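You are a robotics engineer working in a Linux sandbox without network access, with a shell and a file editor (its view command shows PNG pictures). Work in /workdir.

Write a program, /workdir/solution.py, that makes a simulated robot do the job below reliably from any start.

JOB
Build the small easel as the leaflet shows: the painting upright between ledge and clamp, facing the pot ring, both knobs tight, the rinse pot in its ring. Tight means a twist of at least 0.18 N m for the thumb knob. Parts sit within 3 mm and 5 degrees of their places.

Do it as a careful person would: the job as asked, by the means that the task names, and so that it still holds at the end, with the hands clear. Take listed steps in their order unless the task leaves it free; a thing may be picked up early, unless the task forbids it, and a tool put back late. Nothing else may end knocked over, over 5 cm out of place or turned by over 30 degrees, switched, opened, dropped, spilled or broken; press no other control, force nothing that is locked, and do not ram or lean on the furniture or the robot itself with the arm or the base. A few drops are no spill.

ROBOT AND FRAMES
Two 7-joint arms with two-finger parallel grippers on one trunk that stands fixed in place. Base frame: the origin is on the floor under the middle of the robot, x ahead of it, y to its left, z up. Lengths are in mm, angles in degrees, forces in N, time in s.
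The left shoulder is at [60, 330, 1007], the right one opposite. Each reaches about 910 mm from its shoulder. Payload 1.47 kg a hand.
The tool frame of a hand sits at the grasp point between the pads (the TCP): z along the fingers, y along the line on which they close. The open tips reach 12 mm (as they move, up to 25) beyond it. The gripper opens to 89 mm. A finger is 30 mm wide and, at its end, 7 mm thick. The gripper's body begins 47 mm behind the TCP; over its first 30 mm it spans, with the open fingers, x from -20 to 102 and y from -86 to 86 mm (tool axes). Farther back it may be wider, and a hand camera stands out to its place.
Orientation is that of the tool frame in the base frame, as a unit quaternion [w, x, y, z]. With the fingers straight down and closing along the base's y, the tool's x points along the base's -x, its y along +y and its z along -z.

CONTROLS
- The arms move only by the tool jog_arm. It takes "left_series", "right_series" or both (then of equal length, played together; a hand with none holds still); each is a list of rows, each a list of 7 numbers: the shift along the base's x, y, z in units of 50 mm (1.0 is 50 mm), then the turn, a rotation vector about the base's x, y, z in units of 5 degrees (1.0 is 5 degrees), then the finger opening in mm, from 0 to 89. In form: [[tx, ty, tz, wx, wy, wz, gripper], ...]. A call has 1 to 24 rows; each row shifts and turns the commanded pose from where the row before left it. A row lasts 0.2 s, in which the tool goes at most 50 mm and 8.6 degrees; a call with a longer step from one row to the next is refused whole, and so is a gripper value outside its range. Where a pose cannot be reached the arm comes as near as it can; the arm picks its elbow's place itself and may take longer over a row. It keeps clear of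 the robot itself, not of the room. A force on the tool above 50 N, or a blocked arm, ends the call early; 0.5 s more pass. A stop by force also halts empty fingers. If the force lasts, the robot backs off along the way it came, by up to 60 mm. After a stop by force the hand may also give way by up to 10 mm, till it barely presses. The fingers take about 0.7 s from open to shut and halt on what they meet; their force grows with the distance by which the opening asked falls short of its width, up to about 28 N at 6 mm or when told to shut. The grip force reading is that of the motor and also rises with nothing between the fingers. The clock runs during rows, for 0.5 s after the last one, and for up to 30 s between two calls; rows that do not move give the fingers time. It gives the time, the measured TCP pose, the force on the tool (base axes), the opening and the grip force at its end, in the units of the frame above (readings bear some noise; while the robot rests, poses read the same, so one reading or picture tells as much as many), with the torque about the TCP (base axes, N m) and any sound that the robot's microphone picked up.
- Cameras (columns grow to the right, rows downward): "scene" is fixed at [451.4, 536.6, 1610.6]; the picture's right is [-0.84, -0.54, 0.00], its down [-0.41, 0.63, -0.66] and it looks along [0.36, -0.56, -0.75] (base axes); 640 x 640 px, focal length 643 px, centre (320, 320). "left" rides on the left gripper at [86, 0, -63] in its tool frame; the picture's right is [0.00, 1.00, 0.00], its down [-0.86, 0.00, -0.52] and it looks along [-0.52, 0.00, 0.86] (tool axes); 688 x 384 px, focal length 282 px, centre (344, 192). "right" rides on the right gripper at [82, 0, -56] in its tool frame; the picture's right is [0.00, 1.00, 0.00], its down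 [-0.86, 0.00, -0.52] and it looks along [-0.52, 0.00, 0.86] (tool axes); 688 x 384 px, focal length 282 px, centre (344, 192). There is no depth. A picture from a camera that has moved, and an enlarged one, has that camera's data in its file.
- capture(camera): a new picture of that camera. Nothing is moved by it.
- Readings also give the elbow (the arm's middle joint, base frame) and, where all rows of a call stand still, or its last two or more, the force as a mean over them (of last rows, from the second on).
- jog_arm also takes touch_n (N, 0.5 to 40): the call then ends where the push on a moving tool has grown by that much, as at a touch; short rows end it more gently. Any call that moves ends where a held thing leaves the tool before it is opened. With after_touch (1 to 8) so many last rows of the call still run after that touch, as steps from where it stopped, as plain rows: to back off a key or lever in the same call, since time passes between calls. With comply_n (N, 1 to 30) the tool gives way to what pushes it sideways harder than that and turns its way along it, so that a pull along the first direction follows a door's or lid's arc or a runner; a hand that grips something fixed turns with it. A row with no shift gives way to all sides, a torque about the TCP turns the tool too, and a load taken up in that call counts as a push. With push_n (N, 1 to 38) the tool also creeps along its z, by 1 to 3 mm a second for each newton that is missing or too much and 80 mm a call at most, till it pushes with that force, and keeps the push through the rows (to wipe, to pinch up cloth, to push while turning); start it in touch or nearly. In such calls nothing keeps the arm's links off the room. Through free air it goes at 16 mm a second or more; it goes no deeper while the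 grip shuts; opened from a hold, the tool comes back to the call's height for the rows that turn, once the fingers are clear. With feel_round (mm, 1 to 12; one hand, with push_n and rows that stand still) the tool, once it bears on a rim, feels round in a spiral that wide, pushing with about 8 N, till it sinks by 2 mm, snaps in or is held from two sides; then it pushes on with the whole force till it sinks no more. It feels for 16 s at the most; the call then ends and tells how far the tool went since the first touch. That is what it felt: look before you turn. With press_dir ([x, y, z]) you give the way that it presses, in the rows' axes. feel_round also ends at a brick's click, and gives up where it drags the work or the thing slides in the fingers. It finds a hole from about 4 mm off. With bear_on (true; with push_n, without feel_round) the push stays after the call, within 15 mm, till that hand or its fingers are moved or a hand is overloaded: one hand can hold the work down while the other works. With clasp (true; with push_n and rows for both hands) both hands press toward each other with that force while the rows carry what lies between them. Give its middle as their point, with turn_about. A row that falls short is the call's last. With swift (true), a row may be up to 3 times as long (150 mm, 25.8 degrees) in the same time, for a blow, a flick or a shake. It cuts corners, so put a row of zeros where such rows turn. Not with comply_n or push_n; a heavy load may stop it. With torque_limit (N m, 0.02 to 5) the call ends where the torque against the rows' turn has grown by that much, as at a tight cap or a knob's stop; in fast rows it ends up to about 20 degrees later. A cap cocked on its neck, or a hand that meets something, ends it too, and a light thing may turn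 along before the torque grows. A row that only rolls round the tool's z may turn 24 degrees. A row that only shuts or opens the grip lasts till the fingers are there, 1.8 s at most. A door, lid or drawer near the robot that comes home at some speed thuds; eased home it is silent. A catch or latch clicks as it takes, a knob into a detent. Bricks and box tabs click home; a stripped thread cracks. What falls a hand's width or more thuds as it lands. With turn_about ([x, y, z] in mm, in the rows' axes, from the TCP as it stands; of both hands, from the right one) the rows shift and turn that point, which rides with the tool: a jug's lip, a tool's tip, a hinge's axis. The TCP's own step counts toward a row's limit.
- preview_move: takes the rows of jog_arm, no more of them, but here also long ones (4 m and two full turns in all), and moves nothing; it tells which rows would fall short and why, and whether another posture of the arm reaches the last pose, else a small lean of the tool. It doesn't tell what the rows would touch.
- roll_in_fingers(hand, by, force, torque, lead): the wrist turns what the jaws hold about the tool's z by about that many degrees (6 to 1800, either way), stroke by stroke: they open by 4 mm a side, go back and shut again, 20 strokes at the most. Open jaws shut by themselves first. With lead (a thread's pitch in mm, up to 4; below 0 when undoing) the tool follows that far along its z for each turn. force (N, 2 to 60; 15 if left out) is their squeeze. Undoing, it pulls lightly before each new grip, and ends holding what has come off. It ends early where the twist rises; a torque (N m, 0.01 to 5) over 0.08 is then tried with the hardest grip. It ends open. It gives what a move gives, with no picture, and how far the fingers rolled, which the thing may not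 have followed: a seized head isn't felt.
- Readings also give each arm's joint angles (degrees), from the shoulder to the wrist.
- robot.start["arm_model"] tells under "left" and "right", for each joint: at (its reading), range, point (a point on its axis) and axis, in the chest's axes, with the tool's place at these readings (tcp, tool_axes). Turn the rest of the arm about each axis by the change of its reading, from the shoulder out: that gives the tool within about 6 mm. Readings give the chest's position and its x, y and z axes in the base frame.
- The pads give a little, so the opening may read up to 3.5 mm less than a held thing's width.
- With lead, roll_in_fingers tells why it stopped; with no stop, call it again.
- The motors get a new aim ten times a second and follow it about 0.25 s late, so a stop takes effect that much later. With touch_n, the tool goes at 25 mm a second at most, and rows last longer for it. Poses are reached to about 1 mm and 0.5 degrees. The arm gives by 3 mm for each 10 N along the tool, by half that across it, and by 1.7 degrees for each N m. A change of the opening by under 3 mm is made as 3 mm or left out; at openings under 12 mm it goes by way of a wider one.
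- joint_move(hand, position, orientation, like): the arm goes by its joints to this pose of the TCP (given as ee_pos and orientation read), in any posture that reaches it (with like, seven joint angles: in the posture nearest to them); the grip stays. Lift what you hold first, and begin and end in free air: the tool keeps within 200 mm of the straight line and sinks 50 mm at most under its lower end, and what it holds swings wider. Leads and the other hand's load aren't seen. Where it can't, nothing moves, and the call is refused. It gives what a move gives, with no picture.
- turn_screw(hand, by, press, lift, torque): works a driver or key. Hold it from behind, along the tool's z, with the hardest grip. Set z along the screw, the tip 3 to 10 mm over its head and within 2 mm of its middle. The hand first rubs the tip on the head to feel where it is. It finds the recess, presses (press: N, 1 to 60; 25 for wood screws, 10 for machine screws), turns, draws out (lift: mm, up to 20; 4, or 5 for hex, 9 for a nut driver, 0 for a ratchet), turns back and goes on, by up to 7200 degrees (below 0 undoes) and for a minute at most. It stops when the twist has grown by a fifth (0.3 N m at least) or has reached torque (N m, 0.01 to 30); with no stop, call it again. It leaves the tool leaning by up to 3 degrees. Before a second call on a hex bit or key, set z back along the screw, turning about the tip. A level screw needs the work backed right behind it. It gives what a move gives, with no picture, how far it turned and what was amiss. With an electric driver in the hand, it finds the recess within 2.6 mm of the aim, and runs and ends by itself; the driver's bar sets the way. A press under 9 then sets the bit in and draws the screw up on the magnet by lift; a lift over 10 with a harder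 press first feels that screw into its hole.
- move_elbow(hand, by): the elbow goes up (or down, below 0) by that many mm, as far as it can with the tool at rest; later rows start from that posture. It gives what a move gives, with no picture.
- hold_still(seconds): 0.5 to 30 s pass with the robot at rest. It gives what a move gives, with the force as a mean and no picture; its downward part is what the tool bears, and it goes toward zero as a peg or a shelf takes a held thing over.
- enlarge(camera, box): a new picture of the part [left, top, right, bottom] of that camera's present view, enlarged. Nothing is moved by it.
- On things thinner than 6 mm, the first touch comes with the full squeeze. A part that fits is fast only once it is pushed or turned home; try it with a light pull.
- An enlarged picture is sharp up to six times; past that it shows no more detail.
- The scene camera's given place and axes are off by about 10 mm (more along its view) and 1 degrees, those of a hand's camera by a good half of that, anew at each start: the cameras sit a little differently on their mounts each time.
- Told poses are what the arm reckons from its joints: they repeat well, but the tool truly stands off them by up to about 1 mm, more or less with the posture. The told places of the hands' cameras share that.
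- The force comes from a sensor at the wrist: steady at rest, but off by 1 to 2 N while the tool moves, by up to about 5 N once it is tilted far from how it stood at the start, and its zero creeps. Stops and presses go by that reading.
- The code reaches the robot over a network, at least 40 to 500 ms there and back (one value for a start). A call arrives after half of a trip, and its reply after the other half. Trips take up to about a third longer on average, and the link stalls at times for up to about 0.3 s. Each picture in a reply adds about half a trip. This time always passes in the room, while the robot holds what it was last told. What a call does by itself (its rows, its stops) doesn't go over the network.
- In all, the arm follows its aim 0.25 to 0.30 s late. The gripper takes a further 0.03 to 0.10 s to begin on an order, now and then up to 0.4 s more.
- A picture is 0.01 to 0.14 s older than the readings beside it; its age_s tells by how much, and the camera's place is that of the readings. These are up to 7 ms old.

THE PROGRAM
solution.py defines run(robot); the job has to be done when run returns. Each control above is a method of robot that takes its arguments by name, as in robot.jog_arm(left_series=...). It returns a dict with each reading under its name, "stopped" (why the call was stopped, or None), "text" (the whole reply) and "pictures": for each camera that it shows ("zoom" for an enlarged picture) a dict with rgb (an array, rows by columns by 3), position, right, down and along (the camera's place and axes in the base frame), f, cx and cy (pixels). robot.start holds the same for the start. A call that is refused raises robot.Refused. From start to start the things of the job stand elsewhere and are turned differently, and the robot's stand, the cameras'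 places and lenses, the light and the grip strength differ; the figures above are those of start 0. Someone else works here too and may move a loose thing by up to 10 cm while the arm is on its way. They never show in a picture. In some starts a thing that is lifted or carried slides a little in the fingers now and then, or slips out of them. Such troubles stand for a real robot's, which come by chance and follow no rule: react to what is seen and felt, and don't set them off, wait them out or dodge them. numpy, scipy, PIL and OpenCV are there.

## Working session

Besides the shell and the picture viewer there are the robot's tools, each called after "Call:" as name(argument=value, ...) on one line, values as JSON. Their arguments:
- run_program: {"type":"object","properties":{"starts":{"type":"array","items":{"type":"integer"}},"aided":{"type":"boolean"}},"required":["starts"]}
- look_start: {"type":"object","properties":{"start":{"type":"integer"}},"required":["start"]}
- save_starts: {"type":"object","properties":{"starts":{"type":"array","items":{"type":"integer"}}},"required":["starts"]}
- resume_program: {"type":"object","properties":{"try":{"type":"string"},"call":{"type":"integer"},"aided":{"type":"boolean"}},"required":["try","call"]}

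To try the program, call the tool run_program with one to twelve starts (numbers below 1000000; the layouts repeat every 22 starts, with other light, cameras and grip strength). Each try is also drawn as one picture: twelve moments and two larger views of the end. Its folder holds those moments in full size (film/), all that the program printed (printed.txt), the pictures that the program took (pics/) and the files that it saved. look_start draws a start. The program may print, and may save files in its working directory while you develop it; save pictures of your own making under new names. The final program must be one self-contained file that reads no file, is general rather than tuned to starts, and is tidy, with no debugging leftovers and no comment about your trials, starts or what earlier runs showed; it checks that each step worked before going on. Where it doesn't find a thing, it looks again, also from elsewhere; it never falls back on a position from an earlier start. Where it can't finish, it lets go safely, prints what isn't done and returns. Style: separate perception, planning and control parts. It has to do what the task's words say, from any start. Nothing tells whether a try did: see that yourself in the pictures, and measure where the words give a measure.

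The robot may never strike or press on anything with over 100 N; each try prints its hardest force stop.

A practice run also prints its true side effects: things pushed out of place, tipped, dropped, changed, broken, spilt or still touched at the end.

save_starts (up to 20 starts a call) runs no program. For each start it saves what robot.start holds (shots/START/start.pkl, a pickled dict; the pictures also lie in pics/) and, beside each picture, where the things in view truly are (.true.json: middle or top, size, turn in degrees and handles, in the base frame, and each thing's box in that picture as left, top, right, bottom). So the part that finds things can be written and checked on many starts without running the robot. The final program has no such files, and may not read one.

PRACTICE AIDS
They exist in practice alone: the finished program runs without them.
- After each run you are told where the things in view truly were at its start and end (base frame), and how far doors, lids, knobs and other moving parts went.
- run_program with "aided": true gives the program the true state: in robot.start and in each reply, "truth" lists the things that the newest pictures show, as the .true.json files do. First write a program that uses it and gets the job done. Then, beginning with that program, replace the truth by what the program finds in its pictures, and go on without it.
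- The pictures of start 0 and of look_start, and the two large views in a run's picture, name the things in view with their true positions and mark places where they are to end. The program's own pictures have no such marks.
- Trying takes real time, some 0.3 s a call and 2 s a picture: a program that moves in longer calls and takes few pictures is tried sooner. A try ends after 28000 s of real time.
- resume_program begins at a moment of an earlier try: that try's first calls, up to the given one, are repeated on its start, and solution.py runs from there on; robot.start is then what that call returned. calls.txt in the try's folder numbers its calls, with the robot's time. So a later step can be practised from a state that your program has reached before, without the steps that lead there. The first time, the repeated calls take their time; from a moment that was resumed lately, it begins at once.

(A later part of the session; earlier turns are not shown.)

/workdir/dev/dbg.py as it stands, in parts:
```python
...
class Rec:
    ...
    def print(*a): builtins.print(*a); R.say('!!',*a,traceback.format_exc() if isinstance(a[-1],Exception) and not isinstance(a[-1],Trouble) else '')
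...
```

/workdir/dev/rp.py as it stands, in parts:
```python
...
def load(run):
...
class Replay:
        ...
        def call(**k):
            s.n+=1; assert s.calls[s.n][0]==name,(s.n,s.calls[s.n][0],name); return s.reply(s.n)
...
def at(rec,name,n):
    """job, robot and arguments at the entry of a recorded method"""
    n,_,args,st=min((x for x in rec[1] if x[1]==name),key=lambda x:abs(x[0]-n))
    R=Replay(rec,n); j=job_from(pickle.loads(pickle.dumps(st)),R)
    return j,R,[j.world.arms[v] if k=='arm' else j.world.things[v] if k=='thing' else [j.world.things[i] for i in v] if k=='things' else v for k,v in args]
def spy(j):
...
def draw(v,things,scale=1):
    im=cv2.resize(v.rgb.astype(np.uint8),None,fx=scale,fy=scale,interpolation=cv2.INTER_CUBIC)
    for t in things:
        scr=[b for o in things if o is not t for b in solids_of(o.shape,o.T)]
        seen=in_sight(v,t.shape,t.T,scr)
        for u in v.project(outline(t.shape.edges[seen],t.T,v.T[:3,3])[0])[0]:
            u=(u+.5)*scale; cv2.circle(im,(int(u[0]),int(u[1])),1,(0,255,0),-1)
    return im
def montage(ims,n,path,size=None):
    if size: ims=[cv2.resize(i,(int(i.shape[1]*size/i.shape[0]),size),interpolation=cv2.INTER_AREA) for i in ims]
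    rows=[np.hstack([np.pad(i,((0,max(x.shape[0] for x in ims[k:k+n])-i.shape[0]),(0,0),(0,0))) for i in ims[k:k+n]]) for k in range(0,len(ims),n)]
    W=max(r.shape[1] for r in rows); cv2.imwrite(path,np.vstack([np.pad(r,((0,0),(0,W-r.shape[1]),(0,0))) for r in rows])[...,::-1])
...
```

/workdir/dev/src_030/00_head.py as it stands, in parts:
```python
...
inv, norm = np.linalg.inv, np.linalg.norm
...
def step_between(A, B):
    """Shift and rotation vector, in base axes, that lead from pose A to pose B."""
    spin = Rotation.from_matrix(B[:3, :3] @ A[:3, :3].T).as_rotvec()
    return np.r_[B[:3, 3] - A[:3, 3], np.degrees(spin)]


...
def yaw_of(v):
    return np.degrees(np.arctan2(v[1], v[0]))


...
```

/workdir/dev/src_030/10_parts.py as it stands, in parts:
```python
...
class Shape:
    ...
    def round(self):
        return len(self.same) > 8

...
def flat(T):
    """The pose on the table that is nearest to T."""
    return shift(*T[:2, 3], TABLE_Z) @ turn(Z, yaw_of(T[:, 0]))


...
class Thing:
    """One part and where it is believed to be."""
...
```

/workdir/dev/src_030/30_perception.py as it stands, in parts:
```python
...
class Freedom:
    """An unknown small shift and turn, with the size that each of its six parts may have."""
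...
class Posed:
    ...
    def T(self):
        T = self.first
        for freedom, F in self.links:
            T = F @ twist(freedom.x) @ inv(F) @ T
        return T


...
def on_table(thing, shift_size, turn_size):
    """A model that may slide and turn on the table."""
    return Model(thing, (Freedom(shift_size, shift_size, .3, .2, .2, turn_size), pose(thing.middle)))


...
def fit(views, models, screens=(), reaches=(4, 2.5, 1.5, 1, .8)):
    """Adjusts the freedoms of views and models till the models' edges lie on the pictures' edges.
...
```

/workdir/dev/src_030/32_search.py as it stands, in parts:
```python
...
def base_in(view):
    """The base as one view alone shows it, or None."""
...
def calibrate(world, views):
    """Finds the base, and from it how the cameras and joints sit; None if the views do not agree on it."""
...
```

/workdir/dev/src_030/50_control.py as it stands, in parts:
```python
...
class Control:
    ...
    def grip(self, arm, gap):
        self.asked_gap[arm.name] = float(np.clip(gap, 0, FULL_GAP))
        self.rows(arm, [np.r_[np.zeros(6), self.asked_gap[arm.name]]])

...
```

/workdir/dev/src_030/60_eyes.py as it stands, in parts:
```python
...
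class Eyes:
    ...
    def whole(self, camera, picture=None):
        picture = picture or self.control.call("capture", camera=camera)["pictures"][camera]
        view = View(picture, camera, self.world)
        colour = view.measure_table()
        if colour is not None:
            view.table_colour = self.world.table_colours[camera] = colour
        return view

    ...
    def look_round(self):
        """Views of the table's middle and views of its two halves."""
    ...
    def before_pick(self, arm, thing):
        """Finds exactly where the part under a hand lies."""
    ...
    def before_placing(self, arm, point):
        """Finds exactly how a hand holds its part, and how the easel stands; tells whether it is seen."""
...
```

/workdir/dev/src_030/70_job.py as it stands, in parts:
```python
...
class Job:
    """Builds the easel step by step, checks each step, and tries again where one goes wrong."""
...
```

```bash
cd /workdir/runs/030_start78; sed -n '/== mount painting/,$p' log.txt | cut -c1-250 | head -75; cd ..; for d in 030_*; do echo $d $(grep -E "^END" $d/log.txt) $(grep -o "dq \[.*" $d/log.txt); done
```

```text
== mount painting 0 call 191 t=310
# next_move right [ 835.2 -426.4  813. ] cost 6.1 table False hook None toolz [0.37, -0.7, -0.61] -> [0.77, 0.22, -0.6] cpu 0.5
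  192 joint l [ 56.  15.  -6. 102. -23.  49. -89.] dq1 t=312 p [489.4, -98.2, 984.1] F [0.3, 0.4, -0.4] g 66.5  
  193 joint l [ 36.   4.   5.  96.  -3.  61. -98.] dq1 t=314 p [500.9, -40.4, 1104.5] F [0.0, 0.2, -0.4] g 66.5  
  194 joint l [ -22.    9.   15.  125.   72.   69. -130.] dq2 t=316 p [546.6, 192.2, 957.6] F [0.3, -0.2, -0.3] g 66.5  
  195 joint r [-10.  27.  15.  68.   3.  96. -85.] dq2 t=318 p [609.8, -285.2, 1044.0] F [0.3, 0.5, 0.0] g 41.5  
  196 joint r [ 16.  46.  -7.  69. -54.  60. -80.] dq0 t=320 p [792.0, -343.9, 935.4] F [1.4, -2.6, -1.1] g 41.5  
  197 jog_a r (1, [0.0, 0.0, 0.0, 0.0, 0.0, 0.0, 39.0])   t=321 p [791.8, -343.8, 935.2] F [1.7, -2.8, -1.4] g 38.4  
  198 capture right
  199 capture scene
# before_pick painting [ 834.7 -426.1  813. ] cpu 1.1
  200 jog_a r (4, [-1.2, 0.1, -55.0, -0.2, -0.0, 0.5, 39.0]) touch_n=8   t=325 p [790.4, -344.1, 880.5] F [1.3, -2.9, -1.4] g 38.4  
  201 capture right
# between_fingers False pai:0.13/36 cpu 0.0
  202 jog_a r (1, [0.0, 0.0, 0.0, 0.0, 0.0, 0.0, 39.0])   t=326 p [790.4, -343.9, 880.8] F [1.3, -2.9, -1.5] g 38.4  
  203 jog_a r (7, [0.2, 0.2, 54.5, -0.2, -0.1, -0.1, 39.0])   t=328 p [790.3, -343.3, 935.2] F [1.2, -2.8, -1.8] g 38.4  
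!! Trouble: the painting could not be gripped 
== recover painting 0 call 203 t=328
== find_missing None call 203 t=328
# find_missing [] cpu 0.0
== mount painting 0 call 203 t=328
# next_move right [ 834.7 -426.1  813. ] cost 8.1 table False hook None toolz [0.37, -0.7, -0.61] -> [0.77, 0.22, -0.6] cpu 0.4
  204 joint l [ -36.   35.   35.  122.   79.   62. -150.] dq1 t=330 p [555.9, 141.9, 861.1] F [0.1, 0.0, -0.7] g 66.5  
  205 jog_a r (1, [0.0, 0.0, 0.0, 0.0, 0.0, 0.0, 39.0])   t=331 p [790.6, -343.6, 935.1] F [1.3, -2.6, -1.4] g 38.4  
  206 capture right
  207 capture scene
# before_pick painting [ 834.2 -426.5  813.2] cpu 1.1
  208 jog_a r (4, [-1.0, -0.8, -54.8, 0.2, -0.3, 0.3, 39.0]) touch_n=8   t=335 p [789.5, -344.5, 880.1] F [1.1, -2.4, -1.4] g 38.4  
  209 capture right
# between_fingers True pai:0.34/36 cpu 0.0
  210 jog_a r (1, [0.0, 0.0, 0.0, 0.0, 0.0, 0.0, 0.0])   t=336 p [789.4, -344.5, 879.9] F [1.4, -2.5, -1.4] g 10.8  
  211 jog_a r (6, [0.2, 0.1, 55.5, 0.0, 0.5, 0.3, 0.0])   t=338 p [789.4, -344.0, 936.0] F [1.5, -2.6, -2.2] g 10.8  
  212 joint r [  60.  -17.  -37.  141.  -94.   13. -103.] dq3 t=340 p [514.1, -103.8, 1005.9] F [1.0, -2.4, -1.5] g 10.8  
  213 capture right
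  214 enlarge left
  215 enlarge scene
# before_placing painting [607.6 -74.5 943.4] | bas:0.59/307 led:0.72/323 mas:0.79/79 mas:0.81/183 spa:0.65/38 spa:0.69/47 pai:0.66/160 cpu 0.9
  216 jog_a r (2, [-7.3, -4.1, -7.1, 0.5, -2.0, -0.0, 0.0])   t=342 p [507.1, -108.3, 999.0] F [1.1, -1.9, -1.6] g 10.8  
  217 capture right
  218 enlarge left
  219 enlarge scene
# before_placing painting [602.6 -77.7 940.4] | bas:0.61/308 led:0.71/300 mas:0.77/78 mas:0.83/181 spa:0.70/38 spa:0.70/47 pai:0.67/163 cpu 1.0
  220 jog_a r (1, [-0.6, -0.1, -0.8, -0.2, -0.4, -0.3, 0.0])   t=344 p [507.1, -108.1, 998.2] F [1.4, -1.9, -1.6] g 10.8  
  221 jog_a r (6, [-9.1, 18.5, -24.5, 0.2, 0.1, 0.3, 0.0])   t=346 p [497.3, -89.6, 973.1] F [1.4, -1.3, -2.0] g 10.8  
  222 jog_a r (2, [2.5, -4.2, -21.8, 0.2, -0.0, -0.2, 0.0]) touch_n=6.0   t=348 p [499.1, -90.9, 966.5] F [0.8, -1.4, 0.4] g 10.8 STOP stopped in row 2 (right hand): the force on the tool changed by as much as was asked; the commanded pose now l 
# lower height 7.5 lateral [ 0.6 -0. ] cpu 0.0
  223 jog_a r (7, [7.4, -17.5, 31.9, 0.1, 0.0, -0.2, 0.0])   t=350 p [505.8, -109.0, 997.6] F [1.2, -1.9, -1.9] g 10.8  
  224 capture right
  225 enlarge left
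  226 enlarge scene
# before_placing painting [602.4 -78.4 938.8] | bas:0.59/306 led:0.70/310 mas:0.73/75 mas:0.73/171 spa:0.65/41 spa:0.72/46 pai:0.72/165 cpu 1.0
  227 jog_a r (1, [0.6, -0.2, 1.0, -0.1, 0.0, 0.1, 0.0])   t=352 p [505.9, -108.9, 998.4] F [1.3, -1.6, -1.8] g 10.8  
  228 jog_a r (6, [-8.1, 18.5, -24.3, -0.1, 0.0, 0.0, 0.0])   t=353 p [498.5, -90.4, 974.2] F [1.4, -1.7, -1.4] g 10.8  
  229 jog_a r (2, [1.1, -4.1, -22.6, 0.4, -0.3, 0.0, 0.0]) touch_n=6.0   t=355 p [499.8, -91.2, 966.6] F [0.8, -1.5, -0.1] g 10.8 STOP stopped in row 2 (right hand): the force on the tool changed by as much as was asked; the commanded pose now l 
# lower height 7.2 lateral [1.5 0.2] cpu 0.0
  230 jog_a r (7, [6.6, -18.0, 32.1, -0.2, -0.0, 0.1, 0.0])   t=357 p [505.9, -110.5, 998.4] F [1.2, -1.6, -1.7] g 10.8  
  231 capture right
  232 enlarge left
  233 enlarge scene
# before_placing painting [602.4 -79.5 938.5] | bas:0.61/306 led:0.74/312 mas:0.72/76 mas:0.77/172 spa:0.64/41 spa:0.67/46 pai:0.69/165 cpu 1.0
  234 jog_a r (1, [0.3, 1.0, 0.6, -0.0, -0.3, -0.1, 0.0])   t=359 p [506.1, -109.3, 998.7] F [1.0, -1.5, -1.8] g 10.8  
  235 jog_a r (6, [-8.5, 18.6, -24.2, 0.1, -0.0, 0.0, 0.0])   t=360 p [497.9, -90.1, 974.7] F [1.2, -1.3, -1.7] g 10.8  
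  236 jog_a r (2, [1.5, -4.7, -22.6, 0.2, -0.1, -0.1, 0.0]) touch_n=6.0   t=362 p [498.4, -92.3, 966.6] F [1.2, -1.5, 0.8] g 10.8 STOP stopped in row 2 (right hand): the force on the tool changed by as much as was asked; the commanded pose now l 
# lower height 6.7 lateral [-0.  -0.4] cpu 0.0
  237 jog_a r (7, [7.8, -17.2, 32.5, 0.2, 0.0, -0.1, 0.0])   t=364 p [506.3, -110.1, 998.7] F [1.3, -1.6, -1.5] g 10.8  
  238 capture right
  239 enlarge left
  240 enlarge scene
# before_placing painting [603.9 -78.4 939.1] | bas:0.59/303 led:0.73/316 mas:0.72/74 mas:0.79/182 spa:0.62/41 spa:0.70/46 pai:0.66/167 cpu 1.0
  241 jog_a r (1, [-1.3, 0.9, 0.6, -0.2, -0.1, -0.3, 0.0])   t=366 p [504.5, -108.8, 999.2] F [1.4, -1.9, -1.7] g 10.8  
  242 jog_a r (6, [-8.1, 18.3, -24.4, 0.0, 0.2, 0.1, 0.0])   t=368 p [496.6, -90.3, 974.6] F [1.1, -1.7, -1.6] g 10.8  
  243 jog_a r (2, [1.6, -4.3, -22.3, -0.1, -0.4, 0.0, 0.0]) touch_n=6.0   t=369 p [497.8, -92.0, 966.5] F [1.0, -1.5, 0.9] g 10.8 STOP stopped in row 2 (right hand): the force on the tool changed by as much as was asked; the commanded pose now l 
# lower height 6.2 lateral [0.5 0.2] cpu 0.0
  244 jog_a r (7, [7.2, -17.2, 32.9, -0.0, -0.1, -0.2, 0.0])   t=371 p [504.7, -109.8, 999.3] F [1.1, -1.4, -1.2] g 10.8  
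!! Trouble: the painting does not go into its place 
030_start67 END t=1050 cpu 140 mem 416 dq [0.11, 0.14, 0.17, -0.18, -0.29, 0.26, -0.0] [-0.02, -0.01, -0.02, 0.01, -0.04, -0.01, 0.0]
030_start73 END t=956 cpu 136 mem 413 dq [-0.12, 0.15, 0.02, -0.1, 0.04, 0.01, -0.0] [0.01, -0.05, -0.06, -0.0, -0.01, -0.02, 0.0]
030_start75 END t=980 cpu 135 mem 416 dq [-0.07, 0.11, -0.08, -0.12, 0.02, 0.01, 0.0] [0.01, 0.04, 0.01, -0.06, -0.05, 0.01, -0.0]
030_start76 END t=1026 cpu 133 mem 439 dq [-0.03, -0.04, -0.06, 0.01, -0.03, 0.01, -0.01] [-0.11, 0.04, 0.01, -0.06, -0.0, 0.04, 0.0]
030_start77 END t=1042 cpu 134 mem 431 dq [0.05, 0.04, -0.02, 0.03, 0.01, -0.01, 0.0] [-0.06, -0.03, 0.01, -0.05, -0.07, -0.11, 0.0]
030_start78 END t=578 cpu 158 mem 434 dq [0.02, -0.03, 0.02, 0.02, -0.01, -0.02, 0.0] [-0.1, 0.0, -0.07, -0.08, 0.01, -0.19, 0.0]
030_start79 END t=1033 cpu 128 mem 422 dq [-0.04, 0.02, 0.02, -0.05, 0.01, 0.03, -0.01] [0.02, 0.01, 0.02, -0.04, 0.01, -0.0, 0.0]
030_start80 END t=936 cpu 132 mem 437 dq [-0.04, 0.0, -0.03, -0.05, -0.07, -0.02, 0.0] [0.07, 0.04, 0.02, -0.03, 0.01, 0.0, 0.0]
```

```bash
cd /workdir/dev; export OMP_NUM_THREADS=1 OPENBLAS_NUM_THREADS=1; cat > t52.py <<'E'
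from rp import *
rec=load('030_start78'); ims=[]
for name,n in (('before_pick',197),('between_fingers',200),('before_placing',216),('before_placing',223)):
    j,R,a=at(rec,name,n); vs=spy(j); getattr(j.eyes,name)(*a)
    ims+=[draw(v,[t for t in j.world.things if t.kind in('painting','ledge','stand')],1) for v in vs]
montage(ims,3,'/tmp/a.png',384)
E
python3 t52.py
```

```text
(no output)
```

View /tmp/a.png

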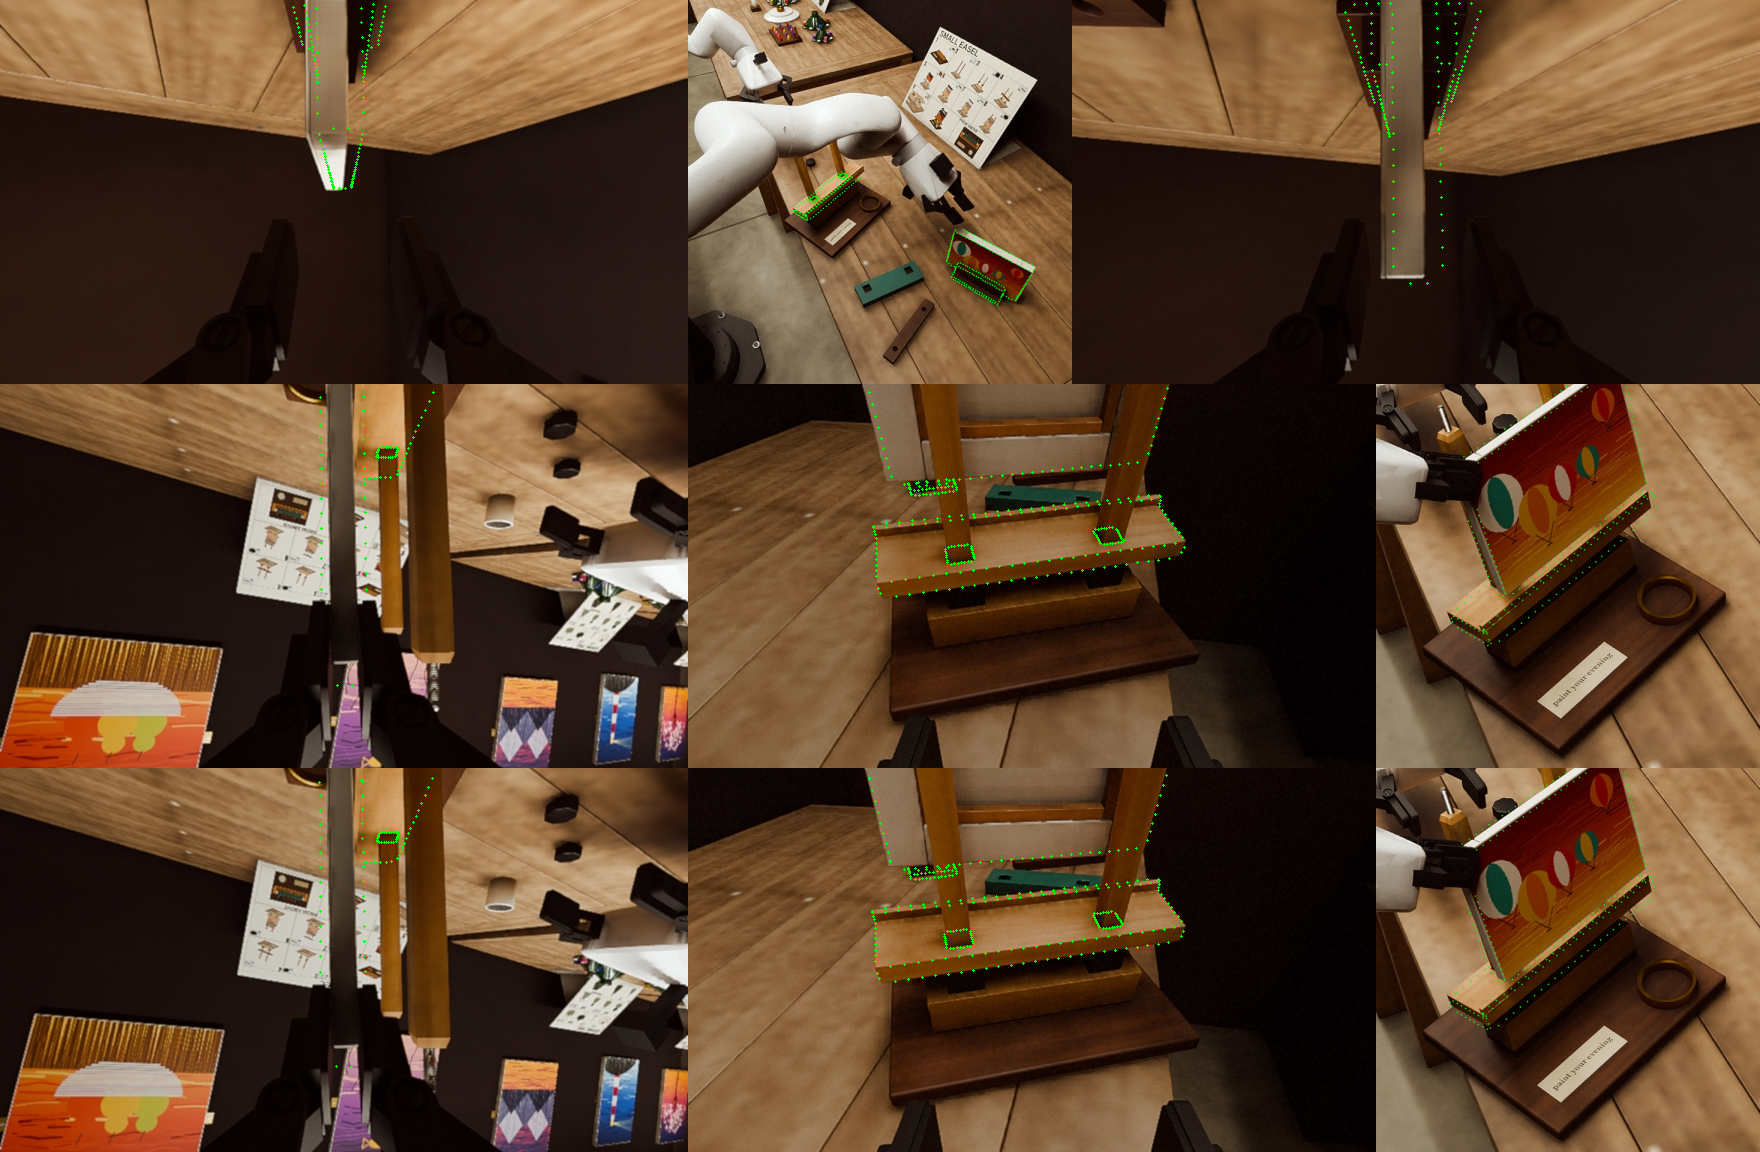

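```bash
cd /workdir/runs/030_start78; grep -E "^(#|!!|==|END|  REF)" log.txt | cut -c1-250 | head -64; cd /workdir/dev; export OMP_NUM_THREADS=1 OPENBLAS_NUM_THREADS=1; python3 t42.py 030_start78; python3 t43.py 030_start78
```

```text
== find_missing call 24 t=32
# find_missing [] cpu 18.6
# survey edge 482.0 left [-5.3 -3.5 -4.6 -0.8  0.  -0. ] right [-0.6  5.9  4.  -0.2  0.6  0.7] scene [-25.  -22.5 -10.8  -0.2   0.3  -0.5] dq [0.02, -0.03, 0.02, 0.02, -0.01, -0.02, 0.0] [-0.1, 0.0, -0.07, -0.08, 0.01, -0.19, 0.0]
#    base [717.1 -81.3 768.9]
#    ledge [747.4 144.5 750.8]
#    clamp [ 629.5 -349.3  749.5]
#    mast [703.6  77.9 748.5]
#    pot [774.6 285.2 764.9]
#    rail [ 618.8 -466.9  746.7]
#    mast [ 660.6 -272.5  747.7]
#    knob [642.7 235.3 748.8]
#    spacer [525.9 188.2 752.9]
#    spacer [573.2 270.2 752.9]
#    knob [601.9 143.5 749. ]
#    painting [ 833.  -435.7  813.1]
#    stand [ 833.  -435.6  760.1] cpu 92.7
== place_base call 33 t=73
# before_pick base [717.3 -82.  768.8] cpu 1.6
# between_fingers True bas:0.86/118 cpu 0.0
# place_base None base [667.6 -89.6 768.6] cpu 3.6
== place_base call 45 t=108
# before_pick base [666.5 -89.8 768.3] cpu 1.3
# between_fingers True bas:0.86/169 cpu 0.0
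# lower height 1.3 lateral [ 0.3 -0.1] cpu 0.0
# place_base True base [604.8 -86.5 768.7] cpu 3.6
== mount mast 0 call 60 t=130
# next_move left [703.6  77.9 748.5] cost 2.5 table False hook None toolz [0.13, 0.01, -0.99] -> [0.89, 0.43, 0.13] cpu 1.2
# find_stud mast [704.1  77.8 748.9] cpu 0.1
# before_pick mast [704.1  77.8 748.9] cpu 1.2
# between_fingers True mas:0.99/36 cpu 0.0
# find_stud mast [634.4 -15.1 947.3] cpu 0.1
# before_placing mast [634.4 -15.1 947.3] | mas:0.20/58 cpu 0.7
# lower height 0.8 lateral [1.3 1.2] cpu 0.0
# work_down 0.7627760709209602 cpu 0.0
# after_placing True mast [637.6 -25.4 889.3] | bas:0.72/479 mas:0.73/317 | 0  cpu 0.2
== mount mast 1 call 87 t=163
# next_move right [ 660.6 -272.5  747.7] cost 2.1 table False hook None toolz [-0.0, -0.0, -1.0] -> [-0.41, 0.89, -0.19] cpu 0.5
# find_stud mast [ 659.1 -272.7  747.6] cpu 0.1
# before_pick mast [ 659.1 -272.7  747.6] cpu 1.1
# between_fingers True mas:1.00/36 cpu 0.0
  REFUSED joint_move [ -10.2   41.9    6.6   82.3   59.8  105.7 -129.7] [ 572.7 -149.2  969.4] it found no way there; nothing moved
# find_stud mast [531.6 -58.6 953. ] cpu 0.1
# before_placing mast [531.6 -58.6 953. ] | mas:0.13/29 cpu 0.6
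# lower height 0.4 lateral [ 1.3 -0.1] cpu 0.0
# work_down 0.41973567061341344 cpu 0.0
# after_placing True mast [537.2 -70.7 889.2] | bas:0.94/210 mas:0.81/251 mas:0.73/204 | 0  cpu 0.2
== mount spacer 0 call 117 t=197
# next_move left [525.9 188.2 752.9] cost 1.8 table False hook None toolz [-0.12, -0.6, -0.79] -> [0.31, -0.68, -0.66] cpu 0.9
# before_pick spacer [525.7 187.6 752.7] cpu 0.9
# between_fingers True spa:1.00/34 cpu 0.0
# before_placing spacer [ 624.     6.4 1052.8] | bas:0.78/242 mas:0.71/299 mas:0.62/222 spa:0.61/131 cpu 1.9
# lower height -0.2 lateral [1.1 1.6] cpu 0.0
# work_down -0.17483493940834452 cpu 0.0
# after_placing True spacer [644.5 -40.1 807.6] | bas:0.85/417 mas:0.99/91 mas:0.62/132 spa:0.88/225 | 0  cpu 0.2
== mount spacer 1 call 140 t=233
# next_move right [573.2 270.2 752.9] cost 1.9 table False hook None toolz [0.6, 0.13, -0.79] -> [0.31, -0.69, -0.66] cpu 0.5
# before_pick spacer [573.2 270.4 752.7] cpu 0.8
# between_fingers True spa:0.31/34 cpu 0.0
# before_placing spacer [ 520.9  -37.5 1051.9] | bas:0.82/270 mas:0.83/285 mas:0.86/331 spa:0.92/78 spa:0.59/103 cpu 2.1
# before_placing spacer [ 524.6  -41.6 1052.6] | bas:0.83/270 mas:0.83/283 mas:0.82/331 spa:0.87/78 spa:0.55/104 cpu 0.9
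# lower height 1.0 lateral [-0.8  0.1] cpu 0.0
# work_down 0.9670257830208948 cpu 0.0
# after_placing True spacer [544.4 -83.7 806.6] | bas:0.86/402 mas:0.95/79 mas:0.85/120 spa:0.76/172 spa:0.82/229 | 0  cpu 0.2
== mount ledge 0 call 167 t=272
030_start78 55 views
        cost 7800 {'left': 0.79, 'right': 1.02, 'scene': 0.66} L [-5.57 -2.98 -4.56 -0.84  0.07  0.02] R [-0.4   5.9   3.2  -0.37  0.58  0.9 ]
  fkc   cost 7341 {'left': 0.77, 'right': 0.99, 'scene': 0.59} L [-5.78 -3.01 -3.85 -0.78 -0.02  0.03] R [-0.72  6.27  3.31 -0.66  0.47  0.91]
        f% [-0.04 -0.24 -1.45] k% [-0.26  0.14 -3.44] c [-0.72 -0.36 -1.02  1.88 -6.12 -2.1 ]
  q     cost 2973 {'left': 0.47, 'right': 0.62, 'scene': 0.64} L [-5.43 -3.52 -4.39 -0.85  0.03  0.03] R [-1.33  6.23  4.6  -0.19  0.62  0.78]
        dq [ 0.09  0.03  0.02 -0.05 -0.01  0.01  0.03] [-0.18 -0.09 -0.06  0.02  0.06 -0.2  -0.06]
  qfkc  cost 2906 {'left': 0.47, 'right': 0.61, 'scene': 0.57} L [-5.4  -3.66 -4.38 -0.77  0.03  0.03] R [-1.26  6.18  4.99 -0.21  0.63  0.77]
        dq [ 0.09  0.03  0.02 -0.05 -0.01  0.    0.03] [-0.18 -0.09 -0.07  0.02  0.06 -0.19 -0.05]
        f% [ 0.01 -0.16 -1.39] k% [-0.01 -0.   -4.16] c [ 0.05 -0.54  0.06  0.01 -8.24 -1.8 ]
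```

```bash
cd /workdir/dev; export OMP_NUM_THREADS=1 OPENBLAS_NUM_THREADS=1; cat > t52.py <<'E'
from rp import *
rec=load('030_start78'); ims=[]
for n,name,args,st in rec[1]:
    if n<200: print(n,name,[ (T[:3,3].round(1),round(yaw_of(T[:,0]),1)) for k,T,p in st['things'] if k=='painting'])
j,R,a=at(rec,'before_pick',35); vs=spy(j); j.eyes.whole('left') if 0 else None
print(rec[0][R.n+1][:2])
j.eyes.before_pick(*a); ims.append(draw(vs[1],j.world.things,2))
j,R,a=at(rec,'before_placing',216); vs=spy(j); j.eyes.before_placing(*a); ims.append(draw(vs[0],j.world.things,2))
cv2.imwrite('/tmp/a.png',ims[0][...,::-1]); cv2.imwrite('/tmp/b.png',ims[1][...,::-1])
print({k:v for k,v in rec[0][0][2]['pictures']['scene'].items()})
E
python3 t52.py | uniq -f2
```

```text
0 survey []
33 place_base [(array([ 833. , -435.6,  748.1]), np.float64(-61.7))]
38 between_fingers [(array([ 835.3, -426.4,  748. ]), np.float64(-62.4))]
('capture', {'camera': 'right'})
{'position': array([ 427.6, -731.1, 1522.2]), 'right': array([ 0.9, -0.5,  0. ]), 'down': array([-0.3, -0.7, -0.7]), 'along': array([ 0.3,  0.6, -0.7]), 'f': 611.4, 'cx': 320.0, 'cy': 320.0, 'age_s': 0.023, 'rgb': (640, 640, 3)}
```

View /tmp/a.png

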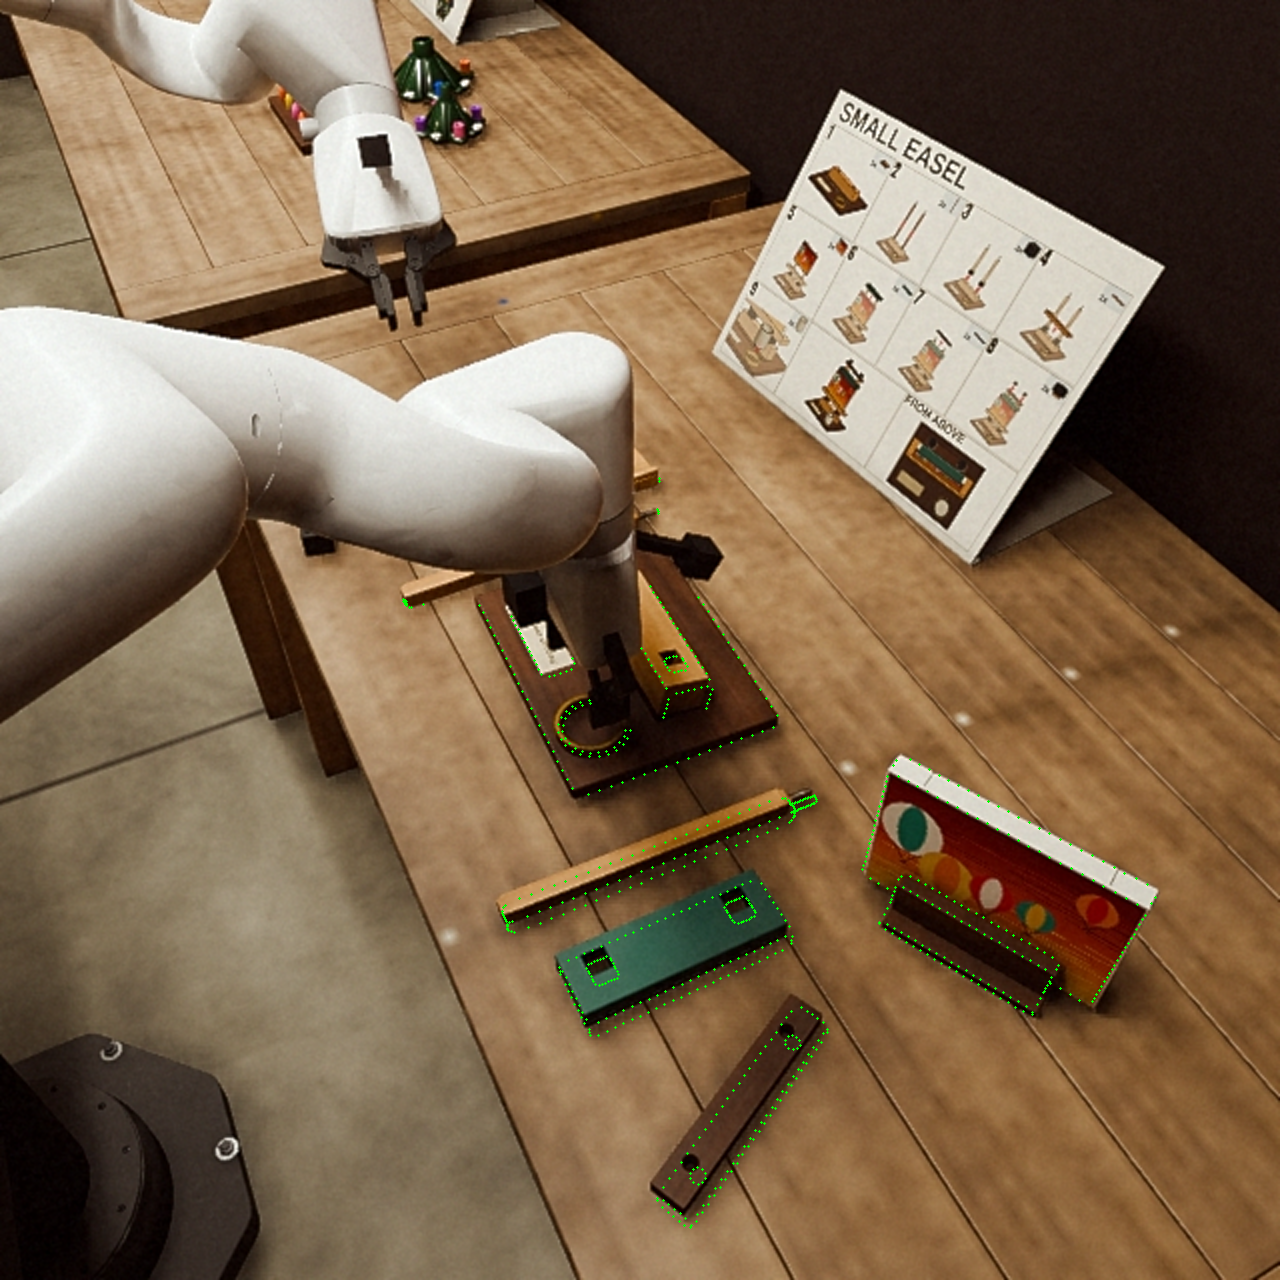

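View /tmp/b.png

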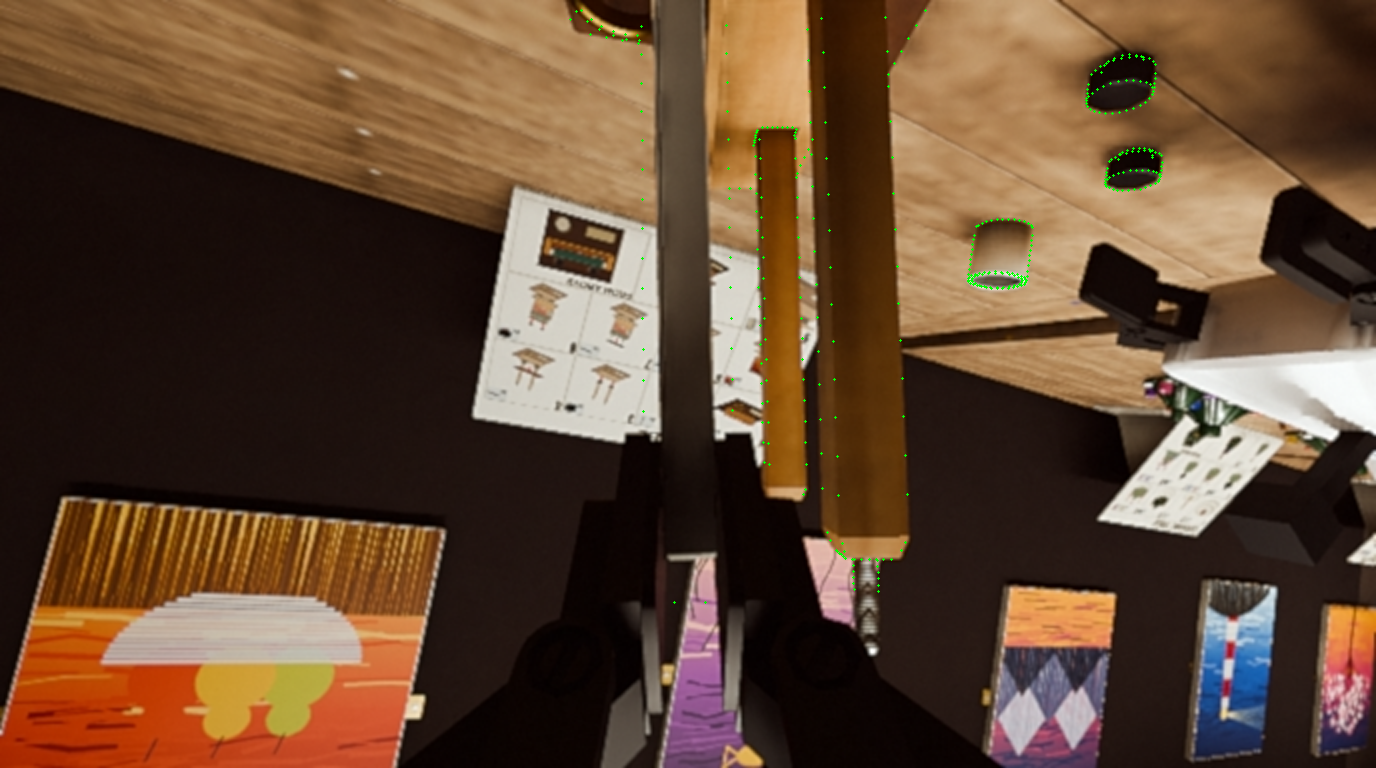

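```bash
cd /workdir/dev; export OMP_NUM_THREADS=1 OPENBLAS_NUM_THREADS=1; cat > t53.py <<'E'
from rp import *
import rp
run=sys.argv[1]
rec=load(run); R=Replay(rec,0); j=Job(R); e=j.eyes; W=j.world
def travel(arm,goal):
    while rec[0][R.n+1][0]=='joint_move': j.control.call('joint_move')
    return True
j.control.travel=travel
at_start=[e.whole(c,p) for c,p in e.first_pictures.items()]
for a in W.arms.values(): j.control.grip(a,15)
print([(n,c[0],c[1].get('camera') or c[1].get('hand')) for n,c in rec[0].items() if 0<n<34])
middle,views=e.look_round()
ims=[]
for v in [at_start[0],views[0]]:
    b=base_in(v); print(v.camera,v.table_colour,b and (b.middle,step_between(flat(b.T),b.T)))
    ims.append(draw(v,[b] if b else [],1.5))
base=calibrate(W,middle+views[:1]); print(base.middle,{c:step_between(np.eye(4),E) for c,E in W.lens_errors.items()})
montage(ims,2,'/tmp/a.png')
E
python3 t53.py 030_start78
```

```text
[(1, 'jog_arm', None), (2, 'jog_arm', None), (3, 'capture', 'scene'), (4, 'joint_move', 'right'), (5, 'capture', 'right'), (6, 'joint_move', 'left'), (7, 'capture', 'left'), (8, 'joint_move', 'left'), (9, 'capture', 'left'), (10, 'joint_move', 'left'), (11, 'joint_move', 'left'), (12, 'capture', 'left'), (13, 'joint_move', 'left'), (14, 'capture', 'left'), (15, 'joint_move', 'right'), (16, 'capture', 'right'), (17, 'joint_move', 'right'), (18, 'capture', 'right'), (19, 'joint_move', 'right'), (20, 'capture', 'right'), (21, 'joint_move', 'right'), (22, 'capture', 'right'), (23, 'joint_move', 'left'), (24, 'capture', 'left'), (25, 'joint_move', 'left'), (26, 'capture', 'left'), (27, 'joint_move', 'right'), (28, 'capture', 'right'), (29, 'joint_move', 'left'), (30, 'capture', 'left'), (31, 'joint_move', 'right'), (32, 'capture', 'right'), (33, 'capture', 'scene')]
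scene [176. 140. 101.] (array([ 724.5, -107.5,  764.7]), array([ 0. ,  0. , -4. ,  0.2,  0.8,  0. ]))
scene [176. 140. 101.] (array([ 724.4, -107.6,  764.8]), array([ 0. ,  0. , -3.9,  0.2,  0.8,  0. ]))
[716.  -80.7 768.8] {'left': array([-4.2, -2.8, -5.3, -0.8, -0.1, -0.2]), 'right': array([-0.6,  7.2,  4.6,  0. ,  0.6,  0.6]), 'scene': array([-12.9,  -9.7,  11.5,   0.4,  -0.4,  -0.7])}
```

View /tmp/a.png

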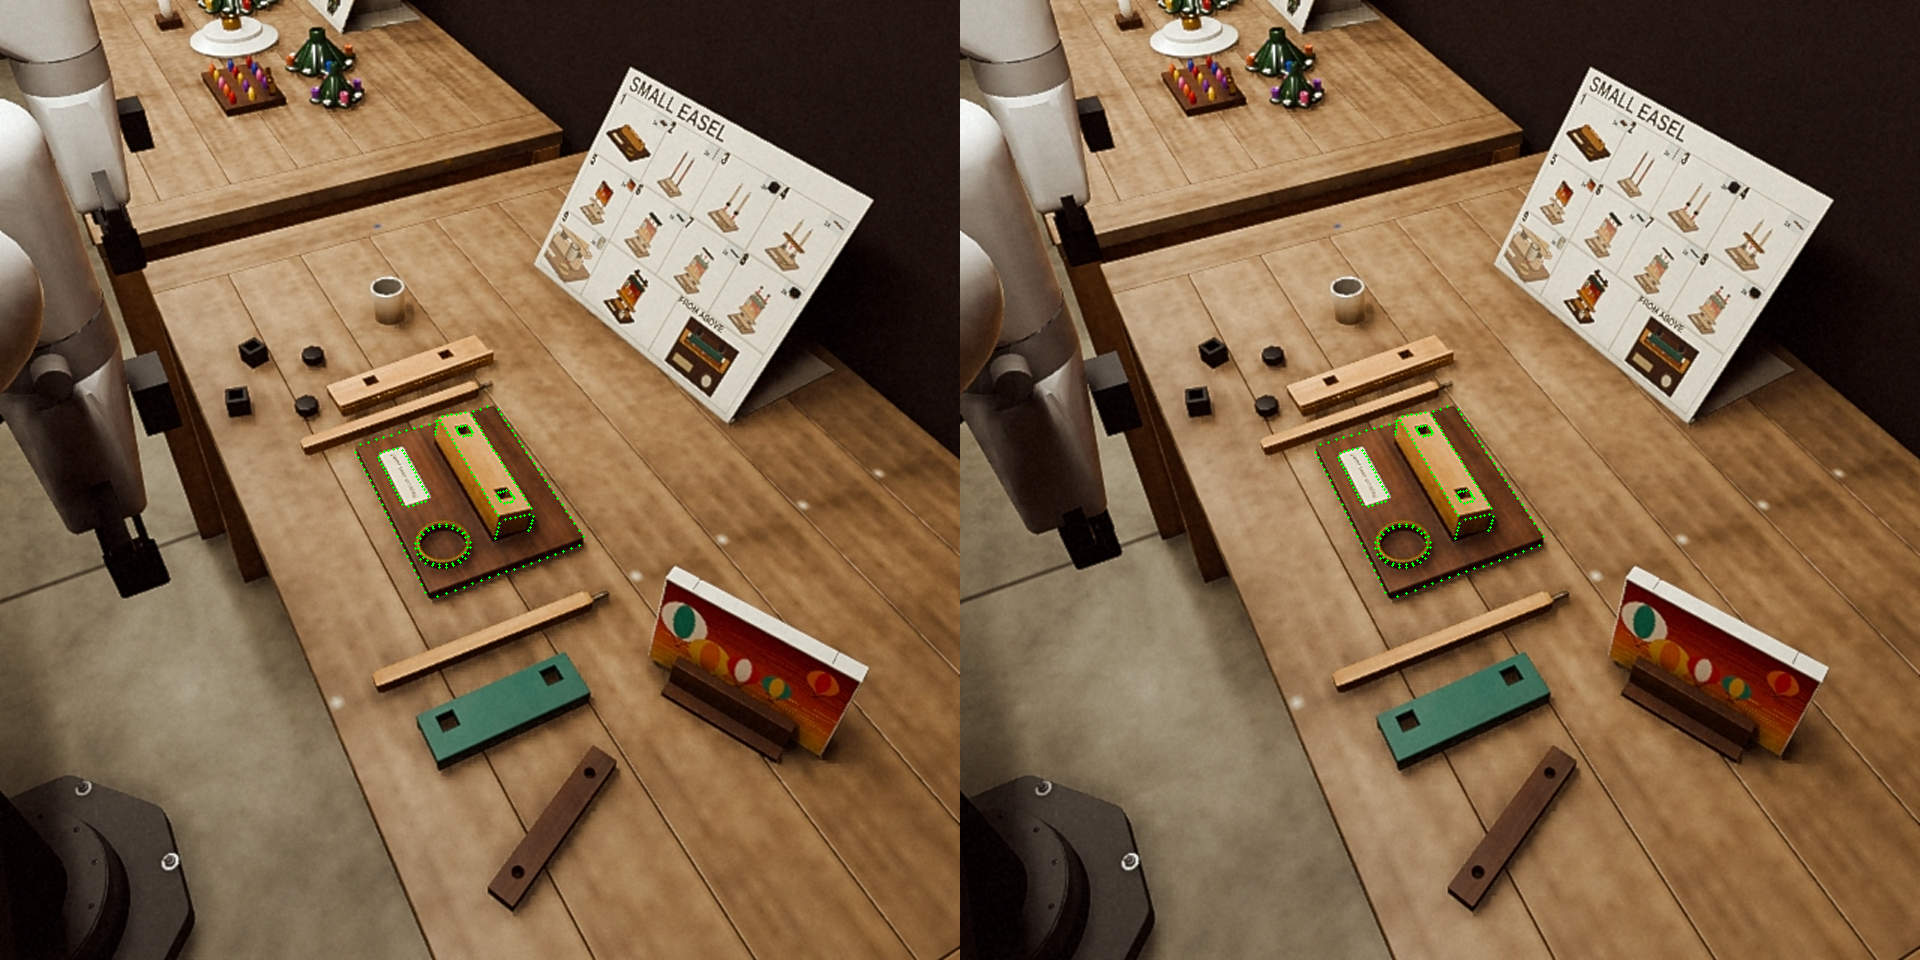

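```bash
cd /workdir/dev; export OMP_NUM_THREADS=1 OPENBLAS_NUM_THREADS=1; cat >> t53.py <<'E'
st=[x for x in rec[1] if x[1]=='place_base'][0][3]
things=[Thing(k,T) for k,T,p in st['things']]
ims=[]
def sup(v):
    ms=[on_table(Thing(t.kind,t.T),.01,.01) for t in things]; fit([v],ms,reaches=(1,)); return ' '.join('%s %.2f'%(m.thing.kind[:3],m.support) for m in ms)
v=views[0]; print('after calibrate',sup(v)); ims.append(draw(v,things,1.5))
fr=Freedom(10,10,20,1.2,1.2,1.2); v.links=[(fr,v.first)]
fit([v],[on_table(Thing(t.kind,t.T),.01,.01) for t in things],reaches=(12,8,6,4,3,2,1.5,1,1)); print(step_between(np.eye(4),inv(v.told)@v.T)); v.first=v.T; v.links=[]; print(sup(v)); ims.append(draw(v,things,1.5))
montage(ims,2,'/tmp/a.png')
E
python3 t53.py 030_start78 | tail -4
```

```text
[716.  -80.7 768.8] {'left': array([-4.2, -2.8, -5.3, -0.8, -0.1, -0.2]), 'right': array([-0.6,  7.2,  4.6,  0. ,  0.6,  0.6]), 'scene': array([-12.9,  -9.7,  11.5,   0.4,  -0.4,  -0.7])}
after calibrate bas 0.72 led 0.47 cla 0.14 mas 0.63 pot 0.42 rai 0.11 mas 0.54 kno 0.27 spa 0.17 spa 0.72 kno 0.31 pai 0.15 sta 0.33
[-18.7 -10.2  -4.1   0.4  -0.1  -0.3]
bas 0.64 led 0.81 cla 0.72 mas 0.92 pot 0.73 rai 0.41 mas 0.42 kno 0.71 spa 0.57 spa 0.59 kno 0.84 pai 0.45 sta 0.43
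```

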